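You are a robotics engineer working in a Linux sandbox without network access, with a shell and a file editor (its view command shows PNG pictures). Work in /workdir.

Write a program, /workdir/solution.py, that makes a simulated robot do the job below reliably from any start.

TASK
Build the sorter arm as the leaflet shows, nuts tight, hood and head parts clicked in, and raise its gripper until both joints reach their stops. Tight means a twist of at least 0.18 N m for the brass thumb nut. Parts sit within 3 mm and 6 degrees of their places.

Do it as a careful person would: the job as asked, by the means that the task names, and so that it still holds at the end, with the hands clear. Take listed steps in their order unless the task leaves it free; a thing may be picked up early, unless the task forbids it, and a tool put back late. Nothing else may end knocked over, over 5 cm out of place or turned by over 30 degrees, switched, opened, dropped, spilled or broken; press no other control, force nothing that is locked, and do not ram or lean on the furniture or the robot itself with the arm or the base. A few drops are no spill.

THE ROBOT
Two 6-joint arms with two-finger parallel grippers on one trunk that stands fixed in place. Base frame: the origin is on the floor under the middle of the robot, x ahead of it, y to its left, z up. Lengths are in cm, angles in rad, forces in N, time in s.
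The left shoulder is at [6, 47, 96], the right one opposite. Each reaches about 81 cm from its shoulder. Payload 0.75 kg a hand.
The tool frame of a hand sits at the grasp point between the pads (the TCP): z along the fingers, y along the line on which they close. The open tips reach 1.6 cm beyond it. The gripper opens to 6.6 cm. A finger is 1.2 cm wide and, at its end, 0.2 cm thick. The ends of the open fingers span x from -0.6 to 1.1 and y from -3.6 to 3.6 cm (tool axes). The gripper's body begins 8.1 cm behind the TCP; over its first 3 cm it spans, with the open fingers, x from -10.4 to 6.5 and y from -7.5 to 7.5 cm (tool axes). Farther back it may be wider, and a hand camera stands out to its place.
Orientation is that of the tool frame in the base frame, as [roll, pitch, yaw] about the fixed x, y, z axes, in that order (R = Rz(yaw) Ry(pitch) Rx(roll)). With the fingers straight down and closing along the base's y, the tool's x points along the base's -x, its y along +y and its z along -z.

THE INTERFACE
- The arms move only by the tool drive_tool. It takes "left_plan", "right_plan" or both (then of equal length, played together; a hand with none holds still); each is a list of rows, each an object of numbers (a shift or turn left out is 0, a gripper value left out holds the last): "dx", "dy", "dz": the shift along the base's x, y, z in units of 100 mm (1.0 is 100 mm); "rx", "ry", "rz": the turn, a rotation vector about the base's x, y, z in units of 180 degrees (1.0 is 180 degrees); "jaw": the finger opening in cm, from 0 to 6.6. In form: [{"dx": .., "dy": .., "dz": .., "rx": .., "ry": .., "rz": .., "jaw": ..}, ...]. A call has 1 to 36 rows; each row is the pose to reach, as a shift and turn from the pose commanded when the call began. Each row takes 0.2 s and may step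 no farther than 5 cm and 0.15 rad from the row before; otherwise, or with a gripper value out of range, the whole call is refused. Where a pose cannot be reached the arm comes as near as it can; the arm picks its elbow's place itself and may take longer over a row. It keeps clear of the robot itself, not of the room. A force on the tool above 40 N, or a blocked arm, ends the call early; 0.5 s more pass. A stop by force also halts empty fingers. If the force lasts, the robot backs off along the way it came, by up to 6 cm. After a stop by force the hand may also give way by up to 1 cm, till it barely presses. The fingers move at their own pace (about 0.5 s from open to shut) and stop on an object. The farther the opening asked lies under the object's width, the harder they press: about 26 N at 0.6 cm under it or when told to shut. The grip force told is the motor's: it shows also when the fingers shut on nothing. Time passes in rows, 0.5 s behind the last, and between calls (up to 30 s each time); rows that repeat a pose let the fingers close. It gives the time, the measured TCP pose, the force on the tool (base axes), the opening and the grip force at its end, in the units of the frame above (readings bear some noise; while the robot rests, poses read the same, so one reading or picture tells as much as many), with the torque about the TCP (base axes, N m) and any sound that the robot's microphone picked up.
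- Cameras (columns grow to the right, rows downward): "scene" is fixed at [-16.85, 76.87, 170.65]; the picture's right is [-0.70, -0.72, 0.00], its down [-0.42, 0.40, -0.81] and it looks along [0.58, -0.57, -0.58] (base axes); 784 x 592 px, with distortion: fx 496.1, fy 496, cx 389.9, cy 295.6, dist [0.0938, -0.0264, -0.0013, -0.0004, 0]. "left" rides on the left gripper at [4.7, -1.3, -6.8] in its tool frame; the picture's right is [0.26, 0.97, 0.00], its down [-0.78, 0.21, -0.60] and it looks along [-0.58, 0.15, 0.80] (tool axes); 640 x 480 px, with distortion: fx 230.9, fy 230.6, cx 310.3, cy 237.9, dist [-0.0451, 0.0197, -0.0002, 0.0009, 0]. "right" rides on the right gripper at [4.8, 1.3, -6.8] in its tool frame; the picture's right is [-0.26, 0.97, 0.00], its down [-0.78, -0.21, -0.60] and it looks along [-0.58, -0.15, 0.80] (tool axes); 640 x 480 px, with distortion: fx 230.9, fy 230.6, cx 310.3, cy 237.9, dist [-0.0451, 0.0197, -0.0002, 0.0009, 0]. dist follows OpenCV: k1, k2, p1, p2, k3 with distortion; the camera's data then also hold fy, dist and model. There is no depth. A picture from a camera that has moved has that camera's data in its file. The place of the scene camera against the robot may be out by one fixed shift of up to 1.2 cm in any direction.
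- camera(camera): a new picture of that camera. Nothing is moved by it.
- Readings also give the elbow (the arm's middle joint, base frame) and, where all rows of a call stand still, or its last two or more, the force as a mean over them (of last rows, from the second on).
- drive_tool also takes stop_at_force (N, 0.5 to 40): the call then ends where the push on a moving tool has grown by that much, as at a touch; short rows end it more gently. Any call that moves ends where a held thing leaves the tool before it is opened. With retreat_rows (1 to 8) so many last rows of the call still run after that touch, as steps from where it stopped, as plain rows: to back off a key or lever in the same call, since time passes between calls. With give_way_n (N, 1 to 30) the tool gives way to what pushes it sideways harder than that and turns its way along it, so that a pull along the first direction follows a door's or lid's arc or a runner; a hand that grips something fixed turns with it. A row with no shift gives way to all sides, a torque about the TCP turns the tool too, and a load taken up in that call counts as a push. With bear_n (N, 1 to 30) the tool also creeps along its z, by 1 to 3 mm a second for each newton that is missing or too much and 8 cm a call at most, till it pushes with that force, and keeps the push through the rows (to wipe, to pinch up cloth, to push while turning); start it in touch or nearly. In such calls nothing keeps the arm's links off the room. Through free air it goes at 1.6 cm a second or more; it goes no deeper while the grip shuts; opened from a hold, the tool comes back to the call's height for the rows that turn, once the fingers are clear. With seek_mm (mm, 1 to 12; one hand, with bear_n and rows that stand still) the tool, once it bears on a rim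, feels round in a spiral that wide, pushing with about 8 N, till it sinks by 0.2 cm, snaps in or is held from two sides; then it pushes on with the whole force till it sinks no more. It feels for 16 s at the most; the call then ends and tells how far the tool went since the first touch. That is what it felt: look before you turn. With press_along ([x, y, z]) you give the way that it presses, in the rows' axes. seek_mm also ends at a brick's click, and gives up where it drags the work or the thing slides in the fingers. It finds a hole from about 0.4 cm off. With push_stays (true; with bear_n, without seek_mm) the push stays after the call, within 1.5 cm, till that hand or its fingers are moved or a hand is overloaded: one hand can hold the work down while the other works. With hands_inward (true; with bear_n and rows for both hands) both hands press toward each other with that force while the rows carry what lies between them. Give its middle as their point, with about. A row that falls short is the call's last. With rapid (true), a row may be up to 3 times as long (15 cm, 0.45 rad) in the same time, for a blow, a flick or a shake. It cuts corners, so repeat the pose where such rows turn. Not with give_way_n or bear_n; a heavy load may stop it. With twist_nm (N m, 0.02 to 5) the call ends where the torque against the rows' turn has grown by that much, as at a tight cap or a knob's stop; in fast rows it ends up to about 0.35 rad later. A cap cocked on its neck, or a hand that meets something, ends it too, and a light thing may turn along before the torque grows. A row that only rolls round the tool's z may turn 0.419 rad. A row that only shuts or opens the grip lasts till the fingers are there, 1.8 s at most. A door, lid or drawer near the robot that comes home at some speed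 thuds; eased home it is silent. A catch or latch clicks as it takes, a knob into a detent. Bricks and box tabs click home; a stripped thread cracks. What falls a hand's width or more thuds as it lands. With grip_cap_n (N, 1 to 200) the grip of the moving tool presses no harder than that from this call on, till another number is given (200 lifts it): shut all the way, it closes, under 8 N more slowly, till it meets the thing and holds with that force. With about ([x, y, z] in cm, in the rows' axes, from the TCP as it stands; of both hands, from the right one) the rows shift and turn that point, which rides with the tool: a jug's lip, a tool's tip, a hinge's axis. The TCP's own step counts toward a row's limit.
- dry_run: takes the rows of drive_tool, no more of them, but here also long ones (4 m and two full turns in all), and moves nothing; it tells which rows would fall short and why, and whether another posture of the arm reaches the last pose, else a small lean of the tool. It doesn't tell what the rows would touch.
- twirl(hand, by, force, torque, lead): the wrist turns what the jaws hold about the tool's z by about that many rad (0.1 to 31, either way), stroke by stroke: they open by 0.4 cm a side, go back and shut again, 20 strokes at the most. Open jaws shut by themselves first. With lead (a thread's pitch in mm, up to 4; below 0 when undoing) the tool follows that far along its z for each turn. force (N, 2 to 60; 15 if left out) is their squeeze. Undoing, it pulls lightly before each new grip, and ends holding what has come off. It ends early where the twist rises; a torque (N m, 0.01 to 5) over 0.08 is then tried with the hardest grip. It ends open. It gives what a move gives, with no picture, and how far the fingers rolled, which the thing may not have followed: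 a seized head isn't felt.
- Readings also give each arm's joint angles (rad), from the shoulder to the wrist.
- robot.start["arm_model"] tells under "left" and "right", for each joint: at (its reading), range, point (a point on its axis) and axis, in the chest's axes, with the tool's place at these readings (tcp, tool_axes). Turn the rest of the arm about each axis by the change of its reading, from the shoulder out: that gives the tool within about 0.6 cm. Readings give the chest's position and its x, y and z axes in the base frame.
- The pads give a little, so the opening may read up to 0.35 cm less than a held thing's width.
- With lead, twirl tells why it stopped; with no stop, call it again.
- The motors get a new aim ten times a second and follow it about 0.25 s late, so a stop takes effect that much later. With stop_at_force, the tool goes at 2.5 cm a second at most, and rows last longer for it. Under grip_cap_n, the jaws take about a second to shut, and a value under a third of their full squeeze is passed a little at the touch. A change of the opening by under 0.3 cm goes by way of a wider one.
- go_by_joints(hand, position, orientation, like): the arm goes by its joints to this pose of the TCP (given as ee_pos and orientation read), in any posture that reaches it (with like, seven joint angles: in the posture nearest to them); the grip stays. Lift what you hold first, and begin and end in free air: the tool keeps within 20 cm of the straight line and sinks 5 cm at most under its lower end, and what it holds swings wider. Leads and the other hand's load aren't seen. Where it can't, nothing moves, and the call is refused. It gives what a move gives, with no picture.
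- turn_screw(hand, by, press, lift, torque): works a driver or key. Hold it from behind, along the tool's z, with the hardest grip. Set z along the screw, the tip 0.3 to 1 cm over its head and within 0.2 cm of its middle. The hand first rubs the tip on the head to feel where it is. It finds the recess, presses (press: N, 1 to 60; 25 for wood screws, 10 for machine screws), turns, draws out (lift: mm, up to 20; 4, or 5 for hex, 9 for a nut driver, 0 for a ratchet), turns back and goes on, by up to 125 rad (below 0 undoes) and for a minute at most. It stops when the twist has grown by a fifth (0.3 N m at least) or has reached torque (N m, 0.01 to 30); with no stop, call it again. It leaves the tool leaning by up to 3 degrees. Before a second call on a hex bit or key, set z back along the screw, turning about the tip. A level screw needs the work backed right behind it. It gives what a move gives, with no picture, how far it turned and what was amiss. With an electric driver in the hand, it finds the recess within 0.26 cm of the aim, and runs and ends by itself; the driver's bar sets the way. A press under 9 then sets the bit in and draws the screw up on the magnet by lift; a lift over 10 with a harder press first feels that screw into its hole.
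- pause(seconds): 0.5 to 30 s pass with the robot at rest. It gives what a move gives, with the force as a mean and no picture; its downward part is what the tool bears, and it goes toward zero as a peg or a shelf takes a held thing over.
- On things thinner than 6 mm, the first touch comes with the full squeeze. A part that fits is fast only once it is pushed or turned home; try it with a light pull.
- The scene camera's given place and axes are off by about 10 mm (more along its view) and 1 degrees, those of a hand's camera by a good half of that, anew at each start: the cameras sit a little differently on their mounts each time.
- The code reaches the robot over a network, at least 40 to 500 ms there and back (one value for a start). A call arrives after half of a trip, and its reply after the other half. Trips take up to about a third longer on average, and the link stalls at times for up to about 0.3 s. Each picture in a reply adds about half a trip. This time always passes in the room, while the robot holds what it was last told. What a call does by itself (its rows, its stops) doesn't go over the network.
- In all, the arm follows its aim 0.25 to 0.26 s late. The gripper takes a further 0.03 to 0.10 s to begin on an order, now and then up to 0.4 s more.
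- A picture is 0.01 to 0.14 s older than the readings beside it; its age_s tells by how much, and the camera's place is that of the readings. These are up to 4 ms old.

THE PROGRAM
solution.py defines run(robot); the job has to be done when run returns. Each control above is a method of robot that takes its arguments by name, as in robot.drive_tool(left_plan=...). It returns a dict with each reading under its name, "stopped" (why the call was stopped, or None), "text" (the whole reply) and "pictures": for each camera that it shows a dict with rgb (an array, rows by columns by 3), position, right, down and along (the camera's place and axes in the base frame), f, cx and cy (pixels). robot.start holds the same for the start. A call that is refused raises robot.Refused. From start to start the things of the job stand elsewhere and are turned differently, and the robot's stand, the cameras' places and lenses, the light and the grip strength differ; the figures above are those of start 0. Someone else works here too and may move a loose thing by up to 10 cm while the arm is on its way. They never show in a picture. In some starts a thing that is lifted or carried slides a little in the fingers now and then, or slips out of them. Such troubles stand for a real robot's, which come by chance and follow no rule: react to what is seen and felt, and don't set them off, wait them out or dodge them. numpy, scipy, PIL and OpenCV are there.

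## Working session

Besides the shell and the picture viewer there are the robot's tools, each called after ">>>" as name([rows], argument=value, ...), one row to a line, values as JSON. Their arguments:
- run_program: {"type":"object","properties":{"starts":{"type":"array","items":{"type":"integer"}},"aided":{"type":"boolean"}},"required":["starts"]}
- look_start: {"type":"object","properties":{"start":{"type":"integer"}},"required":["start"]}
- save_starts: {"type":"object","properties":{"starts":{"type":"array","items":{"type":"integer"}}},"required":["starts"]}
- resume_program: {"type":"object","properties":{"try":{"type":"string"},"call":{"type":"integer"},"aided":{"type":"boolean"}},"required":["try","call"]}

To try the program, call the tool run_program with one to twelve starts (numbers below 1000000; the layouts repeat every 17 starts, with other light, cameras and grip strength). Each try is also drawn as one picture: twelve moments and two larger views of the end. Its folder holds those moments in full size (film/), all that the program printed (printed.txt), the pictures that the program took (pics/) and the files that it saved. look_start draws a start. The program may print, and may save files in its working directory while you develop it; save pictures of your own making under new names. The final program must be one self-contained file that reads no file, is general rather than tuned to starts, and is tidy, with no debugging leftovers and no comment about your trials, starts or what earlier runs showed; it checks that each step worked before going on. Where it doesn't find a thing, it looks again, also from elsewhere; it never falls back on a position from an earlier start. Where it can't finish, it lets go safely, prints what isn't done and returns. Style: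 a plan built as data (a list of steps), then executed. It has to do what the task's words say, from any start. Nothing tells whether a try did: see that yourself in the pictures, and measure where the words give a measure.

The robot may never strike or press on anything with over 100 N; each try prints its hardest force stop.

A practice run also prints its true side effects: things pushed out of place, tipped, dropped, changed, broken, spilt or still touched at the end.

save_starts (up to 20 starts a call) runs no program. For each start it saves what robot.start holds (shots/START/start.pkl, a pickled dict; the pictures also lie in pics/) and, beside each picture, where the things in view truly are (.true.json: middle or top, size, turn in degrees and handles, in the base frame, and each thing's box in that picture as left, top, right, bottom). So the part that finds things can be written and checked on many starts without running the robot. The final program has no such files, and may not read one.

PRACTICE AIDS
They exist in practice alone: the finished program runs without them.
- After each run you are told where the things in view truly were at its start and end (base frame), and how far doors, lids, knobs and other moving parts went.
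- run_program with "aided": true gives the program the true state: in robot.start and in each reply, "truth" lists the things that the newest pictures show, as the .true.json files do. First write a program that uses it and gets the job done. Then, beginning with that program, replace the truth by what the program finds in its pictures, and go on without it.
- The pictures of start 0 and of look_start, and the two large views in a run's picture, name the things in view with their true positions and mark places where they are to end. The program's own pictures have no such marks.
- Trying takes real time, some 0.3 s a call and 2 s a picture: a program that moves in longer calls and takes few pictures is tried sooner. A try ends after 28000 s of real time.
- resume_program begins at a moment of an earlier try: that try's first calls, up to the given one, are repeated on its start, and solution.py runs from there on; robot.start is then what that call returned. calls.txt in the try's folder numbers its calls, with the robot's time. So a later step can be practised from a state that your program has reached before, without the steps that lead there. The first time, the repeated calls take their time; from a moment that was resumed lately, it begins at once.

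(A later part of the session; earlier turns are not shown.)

```bash
cd /workdir; ls; wc -l src/*; cat final.sh mk.sh; cat src/h_skills.py
```

```text
__pycache__
dev
final.sh
mk.sh
pics
runs
shots
solution.py
src
src_bak1
src_bak2
src_bak3
src_bak4
src_bak5
src_bak6
src_bak7
src_bak8
start0
v
   143 src/a_kin.py
   140 src/b_solid.py
   242 src/c_models.py
   221 src/d_vision.py
   242 src/e_arm.py
   420 src/f_world.py
   388 src/g_plan.py
   603 src/h_skills.py
    53 src/i_main.py
  2452 total
#!/bin/bash
cd /workdir; cat src/*.py | grep -v '# dev$' > solution.py; python -m py_compile solution.py && wc -l solution.py
#!/bin/bash
# usage: [R=run:call] mk.sh <letters> <dev files...>
cd /workdir; L=$1; shift
cat $(for c in $(echo $L | fold -w1); do ls src/${c}_*.py; done) dev/log.py dev/aid.py $(for f in "$@"; do echo dev/$f.py; done) > solution.py
if [ -n "$R" ]; then echo "_RESUME_AT = ${R#*:}; _RESUME = '$(base64 -w0 runs/${R%:*}/ck/${R#*:}.pkl)'" >> solution.py; else echo "_RESUME = None" >> solution.py; fi
python -m py_compile solution.py && wc -l solution.py


# ---------------------------------------------------------------- skills

# Poses to look from: (ahead, aside, heading, lean), for the base from the robot and for the parts from the base.
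LOOKOUTS = ((26, 20, 0, 15), (22, 10, 0, 22), (33, 28, -25, 8), (30, 14, 0, 3))
SURVEYS = (((-11, 26, 0, 12), (-1, 44, -90, 0), (-11, 47, 0, 12), (-1, 24, 90, 0)),
           ((-16, 36, 0, 15), (-3, 56, -70, 0), (-5, 32, 0, 0), (-8, 38, 70, 0)),
           ((-18, 22, 0, 10), (-8, 36, -110, 0), (-16, 58, 0, 10), (3, 46, 30, 10)))
CLOSE_VIEWS = sorted(itertools.product((9, 12, 15, 19, 24), (0, 15, 30)), key=lambda view: view[0] + view[1] / 7)
OFFSETS = 0.04 * np.array([(x, y, 0) for x in range(-7, 8) for y in range(-7, 8)])
PICK_TOLERANCE = np.array([0.2, 0.3, 0.2, 0.06, 0.06, 0.08])
# Twists as read at the wrist, which adds about 0.03 N m of its own friction.
LIGHT_GRIP, SNUG, TIGHT, WELL_TIGHT = 10, 0.1, 0.225, 0.265


def stance(arm, place, heading, lean):
    """A pose to look from, as near to that place as the arm reaches."""
    tool = pose(place, rot_z(heading * DEG) @ rot_y(-lean * DEG) @ DOWN)
    for _ in range(60):
        if arm.angles_for(tool) is not None and arm.chain.stretch(tool) < 59:
            return tool
        tool = shifted(tool, unit((arm.chain.shoulder - tool[:3, 3]) * (1, 1, 0)))
    raise Trouble(f'the {arm.side} arm has no pose to look from')


def squared(grasp, in_hand):
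    """The part's pose in the hand once the fingers have centred it and turned it square."""
    frame = pose(axes=rot(np.cross(in_hand[:3, :3] @ grasp.tool[:3, 1], (0, 1, 0)))) @ in_hand
    return shifted(frame, (0, -apply(frame, grasp.tool[:3, 3])[1], 0))


def likeliest_offset(misses):
    """Where a guide most likely lies from its expected place, if a part didn't go in at these offsets."""
    def bell(middle, spread):
        return np.exp(-0.5 * ((OFFSETS[:, :2] - middle) ** 2).sum(1) / spread ** 2)
    return OFFSETS[np.prod([bell(0, 0.15)] + [1 - 0.7 * bell(miss, 0.08) for miss in misses], axis=0).argmax()]


def sits(step, seat):
    """Whether a part with that step from its seat is in it."""
    return norm(step[:2]) < 0.3 + 0.7 * seat.threaded and step[2] < 0.45 + seat.entry * seat.threaded and norm(step[3:]) < 6 * DEG


def off_nut(arm, goal):
    return apply(arm.tool, NUT_HOLD) - apply(goal, NUT_HOLD)


def nearest_turn(kind, frame, like):
    return min(turns_of(kind, frame), key=lambda turn: norm(difference(turn, like)[3:]))


class Worker(Bench):
    def __init__(self, robot):
        super().__init__(robot)
        self.views, self.attempt, self.patience = [], 0, 0
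        self.origin = self.lost_at = self.choice = None
        self.base_known = self.base_hidden = self.pushed = False

    # -- getting about

    def move(self, arm, tool, jaw=None):
        angles = arm.angles_for(tool)
        if angles is None:
            raise Trouble(f'the {arm.side} arm does not reach')
        stopped = arm.follow(Room(self, arm.held).way(arm, angles) if self.base_known else [angles], jaw=jaw)
        if stopped:
            raise Trouble(stopped)

    def park(self, arm):
        home = stance(arm, (26, 40 * arm.sign, 106), 0, 0)
        if norm(difference(arm.tool, home)[:3]) > 6:
            self.move(arm, home)

    def travel(self, arm, tool, jaw=None):
        self.park(self.arms[arm is self.arms[0]])
        self.move(arm, tool, jaw)

    # -- finding things

    def lookout(self, arm, ahead, aside, heading, lean):
        return stance(arm, (ahead, aside * arm.sign + 3, 105), heading * arm.sign, lean)

    def find_base(self):
        """Learns how each camera sits on its hand, and where the base stands."""
        for place in LOOKOUTS:
            for arm in self.arms:
                self.move(arm, self.lookout(arm, *place), WIDE_OPEN)
            self.views = [self.look(arm, wide=True) for arm in self.arms]
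            for view in self.views:
                view.arm.mount = inv(fit_mount(view).frame)
                if self.base_known and self.sight_base(view) or self.search_base(view):
                    self.base_known = True
            if self.base_known:
                return
        raise Trouble('the base is not to be seen')

    def can_look_from(self, arm, tool):
        return Room(self, arm.held).spare(arm, arm.angles_for(tool)) > 1.5

    def find_base_again(self):
        for place, arm in itertools.product(LOOKOUTS, self.arms):
            if not arm.held and self.can_look_from(arm, self.lookout(arm, *place)):
                self.travel(arm, self.lookout(arm, *place), WIDE_OPEN)
                view = self.look(arm)
                fit = self.fit_base(view)
                if self.sight_base(view) if fit and fit.score > 0.55 else self.search_base(view):
                    return
        raise Trouble('the base is not to be seen')

    def sweep(self, arm, places):
        """Looks over the desk on that arm's side of the base."""
        views = []
        for ahead, aside, heading, lean in places:
            x, y = self.base.frame[:2, 3]
            self.move(arm, stance(arm, (x + ahead, y + aside * arm.sign, 100), heading * arm.sign, lean), WIDE_OPEN)
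            views.append(self.look(arm, wide=True))
            self.sight_base(views[-1])
        return views

    def survey(self):
        for places in SURVEYS[:2]:
            if self.missing():
                self.views += [view for arm in self.arms for view in self.sweep(arm, places)]
                self.take_stock(self.views)
                note('stock', len(self.parts), *[p.kind.name for p in self.parts if check_truth(self, p) > 1.5])  # dev

    def search_seat(self, seat):
        """Looks whether a part that was lost lies in its seat."""
        kind = KINDS[seat.kind]
        for landing in landings(self, Room(self), seat, self.arms, grasps_of(kind))[:1]:
            arm, part = landing.arm, Thing(kind.solid, self.base.frame @ seat.frame, kind)
            self.parts.append(part)
            self.travel(arm, raised(part.frame @ landing.cant @ landing.grasp.tool, seat.entry + HOVER), landing.grasp.wide)
            view = self.look(arm)
            self.sight_base(view)
            fit = self.sight_part(view, part, 1.2)
            note(' in seat?', fit and fit.merit, self.offset_of(part, seat), true_error(self, part, seat.frame))  # dev
            if not fit or fit.merit < 0.45:
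                self.parts.remove(part)
            elif sits(self.offset_of(part, seat), seat):
                self.register(part, seat)

    def look_round(self, place):
        """Close views of a place on the desk or the base, from up to three sides."""
        views, middle = [], np.r_[place[:2], self.desk + 2]
        arms = sorted(self.arms, key=lambda arm: abs(norm(arm.chain.shoulder - middle) - 45))
        for turn in (0, -75, 75):
            for (distance, lean), arm in itertools.product(CLOSE_VIEWS, arms):
                heading = math.atan2(*(middle - arm.chain.shoulder)[1::-1])
                tool = pose(middle, rot_z(heading) @ rot_y(-lean * DEG) @ rot_z(turn * DEG) @ DOWN) @ pose((0, 0, -distance))
                if arm.angles_for(tool) is not None and arm.chain.stretch(tool) < 59 and self.can_look_from(arm, raised(tool, -1)):
                    self.travel(arm, tool, WIDE_OPEN)
                    views.append(self.look(arm))
                    self.sight_base(views[-1])
                    break
        return views

    def search(self, seat):
        """Looks for a missing part, first where it was lost. What turns up in a wide view is looked at again from close by."""
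        kind, lost_at, self.lost_at = KINDS[seat.kind], self.lost_at, None
        if lost_at is not None and norm((lost_at - apply(self.base.frame, seat.place))[:2]) < 6:
            self.search_seat(seat)
        if lost_at is not None and kind in self.missing():
            self.take_stock(self.look_round(lost_at), astray=True, least=0.5)
        arms = self.arms[::-1] if lost_at is not None and lost_at[1] < self.base.frame[1, 3] else self.arms
        views = {arm: [] for arm in arms}
        for places, arm in itertools.product(SURVEYS, arms):
            if kind in self.missing():
                self.park(self.arms[arm is self.arms[0]])
                views[arm] += self.sweep(arm, places)
                self.parts = [part for part in self.parts if part.seat or self.weigh(views[arm], part.kind, part.frame, [self.base])[0] > 0.25]
                count = len(self.parts)
                self.take_stock(views[arm], astray=True)
                for part in self.parts[count:]:
                    close = self.look_round(part.frame[:3, 3])
                    self.parts.remove(part)
                    self.take_stock(views[arm] + close, astray=True)
                note('stock', len(self.parts), *[p.kind.name for p in self.parts if check_truth(self, p) > 1.5])  # dev
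        if not self.loose(kind) and not self.part_in(seat):
            raise Trouble(f'the {kind.name} is not to be seen')

    def lose(self, part, trouble):
        self.parts.remove(part)
        self.lost_at = part.frame[:3, 3]
        self.renew_landmarks()
        raise Trouble(f'the {part.kind.name} {trouble}')

    def close_look(self, arm, part, slack):
        view = self.look(arm)
        fit = self.sight_part(view, part, slack)
        if not fit:
            self.mistakes.append((part.kind, lie_of(part.kind, part.frame)[0], part.frame[:3, 3]))
            self.lose(part, 'is not where it was')
        return view, fit

    # -- taking and placing

    def pick(self, part, leg):
        arm, grasp = leg.arm, leg.grasp
        part.frame, self.choice = leg.frame, (arm, grasp.tool[:3, 1])
        self.travel(arm, raised(part.frame @ grasp.tool, PICK_HOVER), grasp.wide)
        self.close_look(arm, part, 1.2)
        if tilt_of(inv(leg.frame) @ part.frame) > 10 * DEG and part.surprises < 2:
            part.surprises += 1
            raise Trouble(f'the {part.kind.name} lies tilted')
        arm.glide(raised(part.frame @ grasp.tool, PICK_HOVER - 1.5), raised(part.frame @ grasp.tool, 1.8))
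        view, fit = self.close_look(arm, part, 0.4)
        self.check_turn(view, part, fit)
        for _ in range(3):
            goal = part.frame @ grasp.tool
            arm.settle(raised(goal, 1.5), 0.12, 2)
            arm.glide(goal, free=False)
            view, fit = self.close_look(arm, part, 0.25)
            error = difference(inv(part.frame @ grasp.tool) @ arm.tool, np.eye(4))
            note(' at', fit.merit, error)  # dev
            if (np.abs(error) < PICK_TOLERANCE).all():
                break
            if error[2] < -0.4 and abs(error[1]) < 0.35:
                arm.rise(0.6)
                arm.grip(grasp.width + 0.5)
        self.check_turn(view, part, fit)
        if (np.abs(error) > min(2 + 0.5 * self.attempt, 5) * PICK_TOLERANCE).any():
            self.snags.append(goal)
            raise Trouble(f'the fingers do not get round the {part.kind.name}')
        arm.grip(0.0)
        if not -0.45 < arm.gap - grasp.width < grasp.play:
            note(' gap', arm.gap - grasp.width)  # dev
            arm.grip(grasp.wide)
            raise Trouble(f'the fingers did not close on the {part.kind.name}')
        arm.hold(part, grasp, squared(grasp, inv(arm.tool) @ part.frame))
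        self.origin, self.patience = part.frame, len(self.setbacks) + 2
        part.sureness = min(part.sureness, 10 if part.astray else 40)
        arm.rise(PICK_HOVER)
        self.check_hold(arm)
        fit = self.sight_held(self.look(arm))
        note(' held', fit.merit, fit.step, arm.gap - grasp.width)  # dev

    def check_hold(self, arm):
        part = arm.held
        if part and arm.gap < arm.grasp.width - 0.7:
            part.frame, arm.held = arm.tool @ arm.in_hand, None
            self.lose(part, 'slipped out of the fingers')

    def sight_work(self, arm, target, touching=False):
        """Looks at the base and the held part; gives the part's step from its target in the base's frame."""
        self.check_hold(arm)
        view = self.look(arm)
        base = self.fit_base(view) if touching else self.sight_base(view)
        if not (base or touching or self.base_hidden):
            self.base_hidden = True
            raise Trouble('the base is not where it was')
        held = self.sight_held(view)
        frame = view.eye @ base.frame if touching and base and base.score > 0.45 else self.base.frame
        error = difference(inv(frame) @ arm.held.frame, target)
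        note('  touch' if touching else '  see', base and base.score, held.merit, error, true_error(self, arm.held, target), f'F{arm.force[2]:.0f}')  # dev
        return error

    def tool_for(self, arm, target, height=0.0):
        return raised(self.base.frame @ target @ inv(arm.in_hand), height)

    def align(self, arm, target, height):
        for _ in range(3):
            arm.settle(self.tool_for(arm, target, height))
            before = self.tool_for(arm, target)
            self.sight_work(arm, target)
            if norm(difference(self.tool_for(arm, target), before) * (1, 1, 0.5, 6, 6, 6)) < 0.12:
                break

    def lower(self, arm, target, entry, sunk, play=0.7, snaps=False):
        """Brings the held part down to within play of its target and less than sunk above it, through guides that
        begin at entry. One that should snap in, and doesn't under a light push, is set in anew a few times."""
        self.travel(arm, self.tool_for(arm, target, entry + HOVER))
        self.sight_work(arm, target)
        clicks, misses = self.clicks, []
        for _ in range(7):
            aim = shifted(target, likeliest_offset(misses) * min(1.0, play / 0.4))
            self.align(arm, aim, entry + 0.6)
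            arm.touch_down(self.tool_for(arm, aim, entry - 0.4), entry + 0.6)
            error = self.sight_work(arm, target, touching=True)
            inside = error[2] < sunk and norm(error[:2]) < play
            if inside and snaps:
                self.push_home(arm, self.tool_for(arm, target), clicks + 1, 13 + 4 * len(misses))
< truncated 31 characters >icks or inside and (not snaps or len(misses) > 3):
                return
            misses.append(error[:2])
            arm.relax()
            if self.clicks > clicks:
                return
        raise Trouble(f'the {arm.held.kind.name} does not go into its place')

    def let_go(self, arm):
        arm.relax()
        arm.held.frame = arm.tool @ arm.in_hand
        arm.grip(max(arm.gap, arm.grasp.width) + 0.6)
        arm.held = None
        if arm.rise(3.0):
            arm.rise(2.0)

    def set_down(self, arm, frame):
        """Sets the held part down in about that pose."""
        goal = frame @ inv(arm.in_hand)
        self.travel(arm, raised(goal, 2.0))
        self.check_hold(arm)
        arm.touch_down(raised(goal, 0.2), 1.2)
        self.let_go(arm)

    def is_filled(self, seat):
        """Whether a part sits there, once any missing part of that kind has been looked for."""
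        if not self.part_in(seat) and KINDS[seat.kind] in self.missing():
            self.search(seat)
        return self.part_in(seat) is not None

    def landings_for(self, arm, seat):
        """The ways into the seat with the part held as it is; with eased margins only if there are none without."""
        grasp = replace(arm.grasp, tool=inv(arm.in_hand))
        return next(filter(None, (landings(self, Room(self, arm.held, ease), seat, [arm], [grasp]) for ease in (0, 0.12, 0.25))), [])

    def fetch(self, seat):
        """Gets a part for the seat into a hand that can put it there, if need be by way of a rest on the base."""
        kind = KINDS[seat.kind]
        for arm in self.arms:
            if arm.held:
                if arm.grasp in grasps_of(kind) and self.landings_for(arm, seat) and len(self.setbacks) < self.patience:
                    return self.landings_for(arm, seat)[0]
                self.set_down(arm, self.origin)
        parts = self.loose(kind)
        for _ in range(5):
            legs = [(plan_leg(self, part, seat), part) for part in parts]
            leg, part = best_of([(leg.cost, leg, part) for leg, part in legs], f'no hand can take the {kind.name}')
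            note(seat.kind, leg.arm.side, describe(leg.grasp), leg.cost, 'relay' * (leg.rest is not None))  # dev
            self.pick(part, leg)
            if leg.rest is not None and clearance(part.solid, leg.rest, [Thing(self.landmarks, self.base.frame)]) > 0.3:
                self.set_down(leg.arm, leg.rest)
            elif leg.rest is not None:
                self.lower(leg.arm, inv(self.base.frame) @ leg.rest, 0.5, 0.3)
                self.let_go(leg.arm)
            elif self.landings_for(leg.arm, seat):
                return self.landings_for(leg.arm, seat)[0]
            else:
                self.setbacks.append(self.choice)
                self.set_down(leg.arm, self.origin)
            parts = [part]
        raise Trouble(f'no hand can bring the {kind.name} to its place')

    def offset_of(self, part, seat):
        return difference(nearest_turn(part.kind, inv(self.base.frame) @ part.frame, seat.frame), seat.frame)

    def inspect(self, arm, part, seat):
        """Looks at a part that is on the base; gives its step from the seat, or None if it isn't seen there."""
        view = self.look(arm)
        self.sight_base(view)
        fit = self.sight_part(view, part, 0.3)
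        note(' done', fit and fit.merit, self.offset_of(part, seat), true_error(self, part, seat.frame))  # dev
        return fit and self.offset_of(part, seat)

    def register(self, part, seat):
        """Notes the part as being in its seat, where its guides leave it little play."""
        play = np.array([0.1, 0.1, 0, 0, 0, 0.02])
        step = np.clip(self.offset_of(part, seat), -play, play + (0, 0, seat.entry * seat.threaded, 0, 0, 0))
        part.frame, part.seat = self.base.frame @ nudged(seat.frame, step), seat
        self.renew_landmarks()

    def put(self, seat):
        if self.is_filled(seat):
            return
        landing = self.fetch(seat)
        arm, part = landing.arm, landing.arm.held
        mark('held')  # dev
        self.lower(arm, seat.frame @ landing.cant, seat.entry, seat.sunk, snaps=seat.clicks and not tilt_of(landing.cant))
        self.let_go(arm)
        part.frame = self.base.frame @ seat.frame
        step = self.inspect(arm, part, seat)
        if step is None:
            self.lose(part, 'is not seen in its place')
        if not sits(step, seat):
            part.astray = True
            raise Trouble(f'the {seat.kind} does not sit in its place')
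        self.register(part, seat)

    # -- fastening

    def push_home(self, arm, goal, clicks, force=28):
        """Pushes on beneath the goal, ever harder, till so many parts have clicked in."""
        for depth in np.arange(0.4, 3.3, 0.4):
            if self.clicks >= clicks or arm.force[2] > force or arm.glide(raised(goal, -depth), pace=0.6, free=False):
                break
            note('  push', depth, arm.force, difference(arm.tool, goal))  # dev

    def click(self, seat):
        """Presses on the part, and then on those before it, till each of them has been heard to click in.
        If that fails twice, the part is taken out and set in anew."""
        self.put(seat)
        parts = [part for part in self.parts if part.seat and part.seat.clicks]
        for part in sorted(parts, key=lambda part: norm(np.subtract(part.seat.place, seat.place))):
            if self.clicks < len(parts):
                arm, goal = plan_press(self, part)
                self.choice = arm, goal[:3, 1]
                note('press', part.kind.name, arm.side, tilt_of(goal @ pose(axes=DOWN)) / DEG)  # dev
                self.travel(arm, raised(goal, 2.5), 0.0)
                self.sight_base(self.look(arm))
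                arm, goal = plan_press(self, part)
                arm.settle(raised(goal, 0.8), 0.15)
                self.push_home(arm, raised(goal, 0.2), self.clicks + 1)
                arm.glide(raised(goal, 2.5))
        if self.clicks < len(parts):
            if self.attempt % 2:
                self.part_in(seat).seat = None
                self.renew_landmarks()
            raise Trouble(f'the {seat.kind} does not click in')

    def tips_above(self, arm, seat):
        """How far the fingers keep above the strap under a nut."""
        return apply(inv(self.base.frame @ seat.frame) @ arm.tool, fingers(2.5).corners)[:, 2].min()

    def start_nut(self, seat):
        """Sets a nut on its stud and turns it, pressing lightly, till it withstands a light pull."""
        if self.is_filled(seat):
            return
        arm = self.fetch(seat).arm
        nut, top = arm.held, raised(seat.frame, seat.entry - 0.1)
        mark('held')  # dev
        self.lower(arm, top, 0.1, 0.25, 0.19)
        say(self, arm, 'on', seat)  # dev
        while arm.rolled < STROKE - 0.3 and self.tips_above(arm, seat) > 0.25:
            stopped = arm.roll(min(STROKE / 4, STROKE - arm.rolled), twist_nm=0.15)
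            say(self, arm, 'first', seat)  # dev
            if stopped:
                break
        self.check_hold(arm)
        arm.hold(nut, arm.grasp, inv(arm.tool) @ self.base.frame @ top)
        self.sight_work(arm, top, touching=True)
        arm.relax()
        say(self, arm, 'relaxed', seat)  # dev
        arm.follow([arm.aloft(raised(arm.tool, 0.6))], 0.6, free=False)
        say(self, arm, 'pulled', seat)  # dev
        step = self.sight_work(arm, top, touching=True)
        if norm(step[:2]) > 0.25 or step[2] > 0.2:
            raise Trouble('the nut does not take the thread')
        self.let_go(arm)
        nut.frame = self.base.frame @ top
        self.register(nut, seat)

    def nut_height(self, arm, nut):
        frame, seat = inv(self.base.frame) @ nut.frame, nut.seat
        step = self.inspect(arm, nut, seat)
        if step is None or norm(step[:2]) > 0.5:
            nut.frame, nut.surprises = self.base.frame @ frame, nut.surprises + 1
            if nut.surprises > 3:
                self.lose(nut, 'is not on its stud')
            raise Trouble('the nut is not seen on its stud')
        self.register(nut, seat)
        return step[2]

    def tighten(self, seat):
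        """Runs the nut down in strokes with a light grip, then draws it tight with a hard one."""
        self.start_nut(seat)
        nut = self.part_in(seat)
        arm, axes, stroke = plan_spin(self, nut)
        self.stud = seat  # dev
        note('spin', arm.side, tilt_of(pose(axes=axes @ DOWN)) / DEG, stroke)  # dev

        def poise():
            return spin_pose(self.base.frame @ seat.frame, axes, self.offset_of(nut, seat)[2])

        self.travel(arm, raised(poise(), 2.0), NUT_OPEN)
        resists, wanted = False, WELL_TIGHT
        for _ in range(int(25 / stroke) + 12):
            height, goal = self.nut_height(arm, nut), poise()
            self.surround(arm, goal)
            if resists and height < 0.3:
                twist = self.draw_tight(arm, goal, wanted)
                if twist > wanted:
                    self.release_nut(arm, goal)
                    arm.rise(3.0)
                    return
                resists = twist > SNUG
                wanted = max(TIGHT, wanted - 0.01 * (twist > TIGHT - 0.04))
            else:
                resists = self.run_down(arm, goal, stroke)
            self.release_nut(arm, goal)
            arm.roll(-stroke - arm.rolled)
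        raise Trouble('the nut does not get tight')

    def surround(self, arm, goal):
        """Brings the open fingers round the nut and lets the arm rest there."""
        for _ in range(4):
            offset = off_nut(arm, goal)
            if norm(offset[:2]) < 0.18 and -0.25 < offset[2] < 0.18:
                break
            arm.settle(goal, 0.1)
            arm.relax(arm.aim)

    def has_nut(self, arm, goal):
        return arm.gap > 2.3 and norm(off_nut(arm, goal) * (1, 1, 0.8)) < 0.35

    def run_down(self, arm, goal, stroke):
        """Makes one stroke with a light grip; tells whether the nut resists."""
        arm.grip(0.0, LIGHT_GRIP)
        say(self, arm, 'shut', self.stud)  # dev
        while self.has_nut(arm, goal) and arm.rolled < 0.8 * stroke:
            stopped = arm.roll(min(STROKE / 2, stroke - arm.rolled), twist_nm=SNUG)
            say(self, arm, 'roll', self.stud)  # dev
            if stopped or arm.twist > SNUG:
                return True
        return False

    def draw_tight(self, arm, goal, wanted):
        """Turns on in small steps with the hardest grip, till the nut withstands the wanted twist or the fingers slip.
        Gives the highest twist that lasted over three readings."""
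        arm.grip(0.0)
        twists, best = [0.0, 0.0], 0.0
        while best <= wanted and len(twists) < 22 and self.has_nut(arm, goal) and not arm.roll(0.03, rest=4):
            note('  tight', f'{arm.angles[5]:.3f} lag {arm.angles[5] - arm.aim[5]:.3f} tw {arm.twist:.3f}', arm.gap, arm.force, off_nut(arm, goal) * 10)  # dev
            twists.append(arm.twist)
            best = max(best, np.mean(twists[-3:]))
            if arm.twist < best - 0.12 or len(twists) > 10 and best < 0.7 * SNUG:
                break
        arm.relax()
        return best

    def release_nut(self, arm, goal):
        """Opens the fingers; if they have strayed from the nut, they get above it."""
        if arm.gap < 2.0:
            arm.rise(1.8)
        arm.grip(NUT_OPEN)
        if norm(off_nut(arm, goal)[:2]) > 0.35 and off_nut(arm, goal)[2] < 1.0:
            arm.rise(1.8)

    # -- raising

    def push_to_stops(self, arm, axes):
        """Pushes on beyond the end of the lift till the hand gets no farther, and no harder than the base stays put."""
        normal = (self.base.frame @ lifted(1)[1])[:3, 2]
        end, stalls = hook(self.base.frame, axes, np.ones(2), HOOK_BEARING), 0
        for distance in np.arange(0.3, 2.8, 0.3):
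            before = arm.tool
            stopped = arm.glide(hook(self.base.frame, axes, np.ones(2), HOOK_BEARING - distance), pace=0.6, free=False)
            gain, beyond = (normal @ difference(arm.tool, reference)[:3] for reference in (before, end))
            stalls = stalls + 1 if gain < 0.1 else 0
            self.look(arm)  # dev
            note(' over', distance, arm.force, gain, beyond, joints_now())  # dev
            if stopped or beyond > 0.7 or beyond > -0.5 and (stalls > 2 or stalls and norm(arm.force) > 13):
                break

    def lift_arm(self):
        """Hooks a finger under the head and lifts it till the stops hold it back."""
        arm, axes = plan_lift(self)
        self.choice = arm, axes[:, 2]
        note('lift', arm.side, axes[:, 2], axes[2, 1])  # dev

        def tool(shares, sink=HOOK_CLEAR):
            return hook(self.base.frame, axes, shares, sink)

        for backing in (BACKED_OFF, pose((0, 0, -4))):
            self.travel(arm, tool(self.shares) @ backing, WIDE_OPEN)
            view = self.look(arm)
            self.sight_base(view)
            if self.sight_head(view) < 0.4 and self.pushed:
                return
        mark('side')  # dev
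        arm.settle(tool(self.shares) @ backing, 0.2, 2)
        if arm.glide(tool(self.shares)):
            raise Trouble('the finger does not get under the head')
        self.look(arm)  # dev
        note(' under', arm.force, difference(arm.tool, tool(self.shares)), joints_now())  # dev
        self.pushed = not arm.glide(*(tool(shares, HOOK_BEARING) for shares in lift_path(self.shares, 8)), pace=1.0, free=False)
        if self.pushed:
            self.push_to_stops(arm, axes)
            self.move_joints(np.ones(2))
        else:
            self.sight_head(self.look(arm))
        arm.relax()
        arm.glide(tool(self.shares), tool(self.shares) @ BACKED_OFF)
        view = self.look(arm)
        self.sight_base(view)
        if not self.pushed or self.sight_head(view) > 0.5:
            raise Trouble('the head is not seen at the top')

    # -- after trouble

    def recover(self):
        """Notes what was tried, and makes sure of what the hands hold and of where the base is."""
        if self.choice:
            self.setbacks.append(self.choice)
        self.choice = None if not any(arm.held for arm in self.arms) else self.choice
        for arm in self.arms:
            self.check_hold(arm)
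        if self.base_known:
            self.calibration.loosen_base(0.15)
            fits = (self.sight_base(self.look(arm)) for arm in self.arms)
            if not any(fit and fit.score > 0.55 and fit.found > 60 for fit in fits):
                self.find_base_again()

    def stand_clear(self):
        for arm in self.arms:
            if arm.held and self.attempt < 4:
                self.set_down(arm, self.origin)
            elif arm.held:
                arm.touch_down(arm.tool, arm.tool[2, 3] - self.desk)
                self.let_go(arm)
        for arm in self.arms:
            self.park(arm)
```

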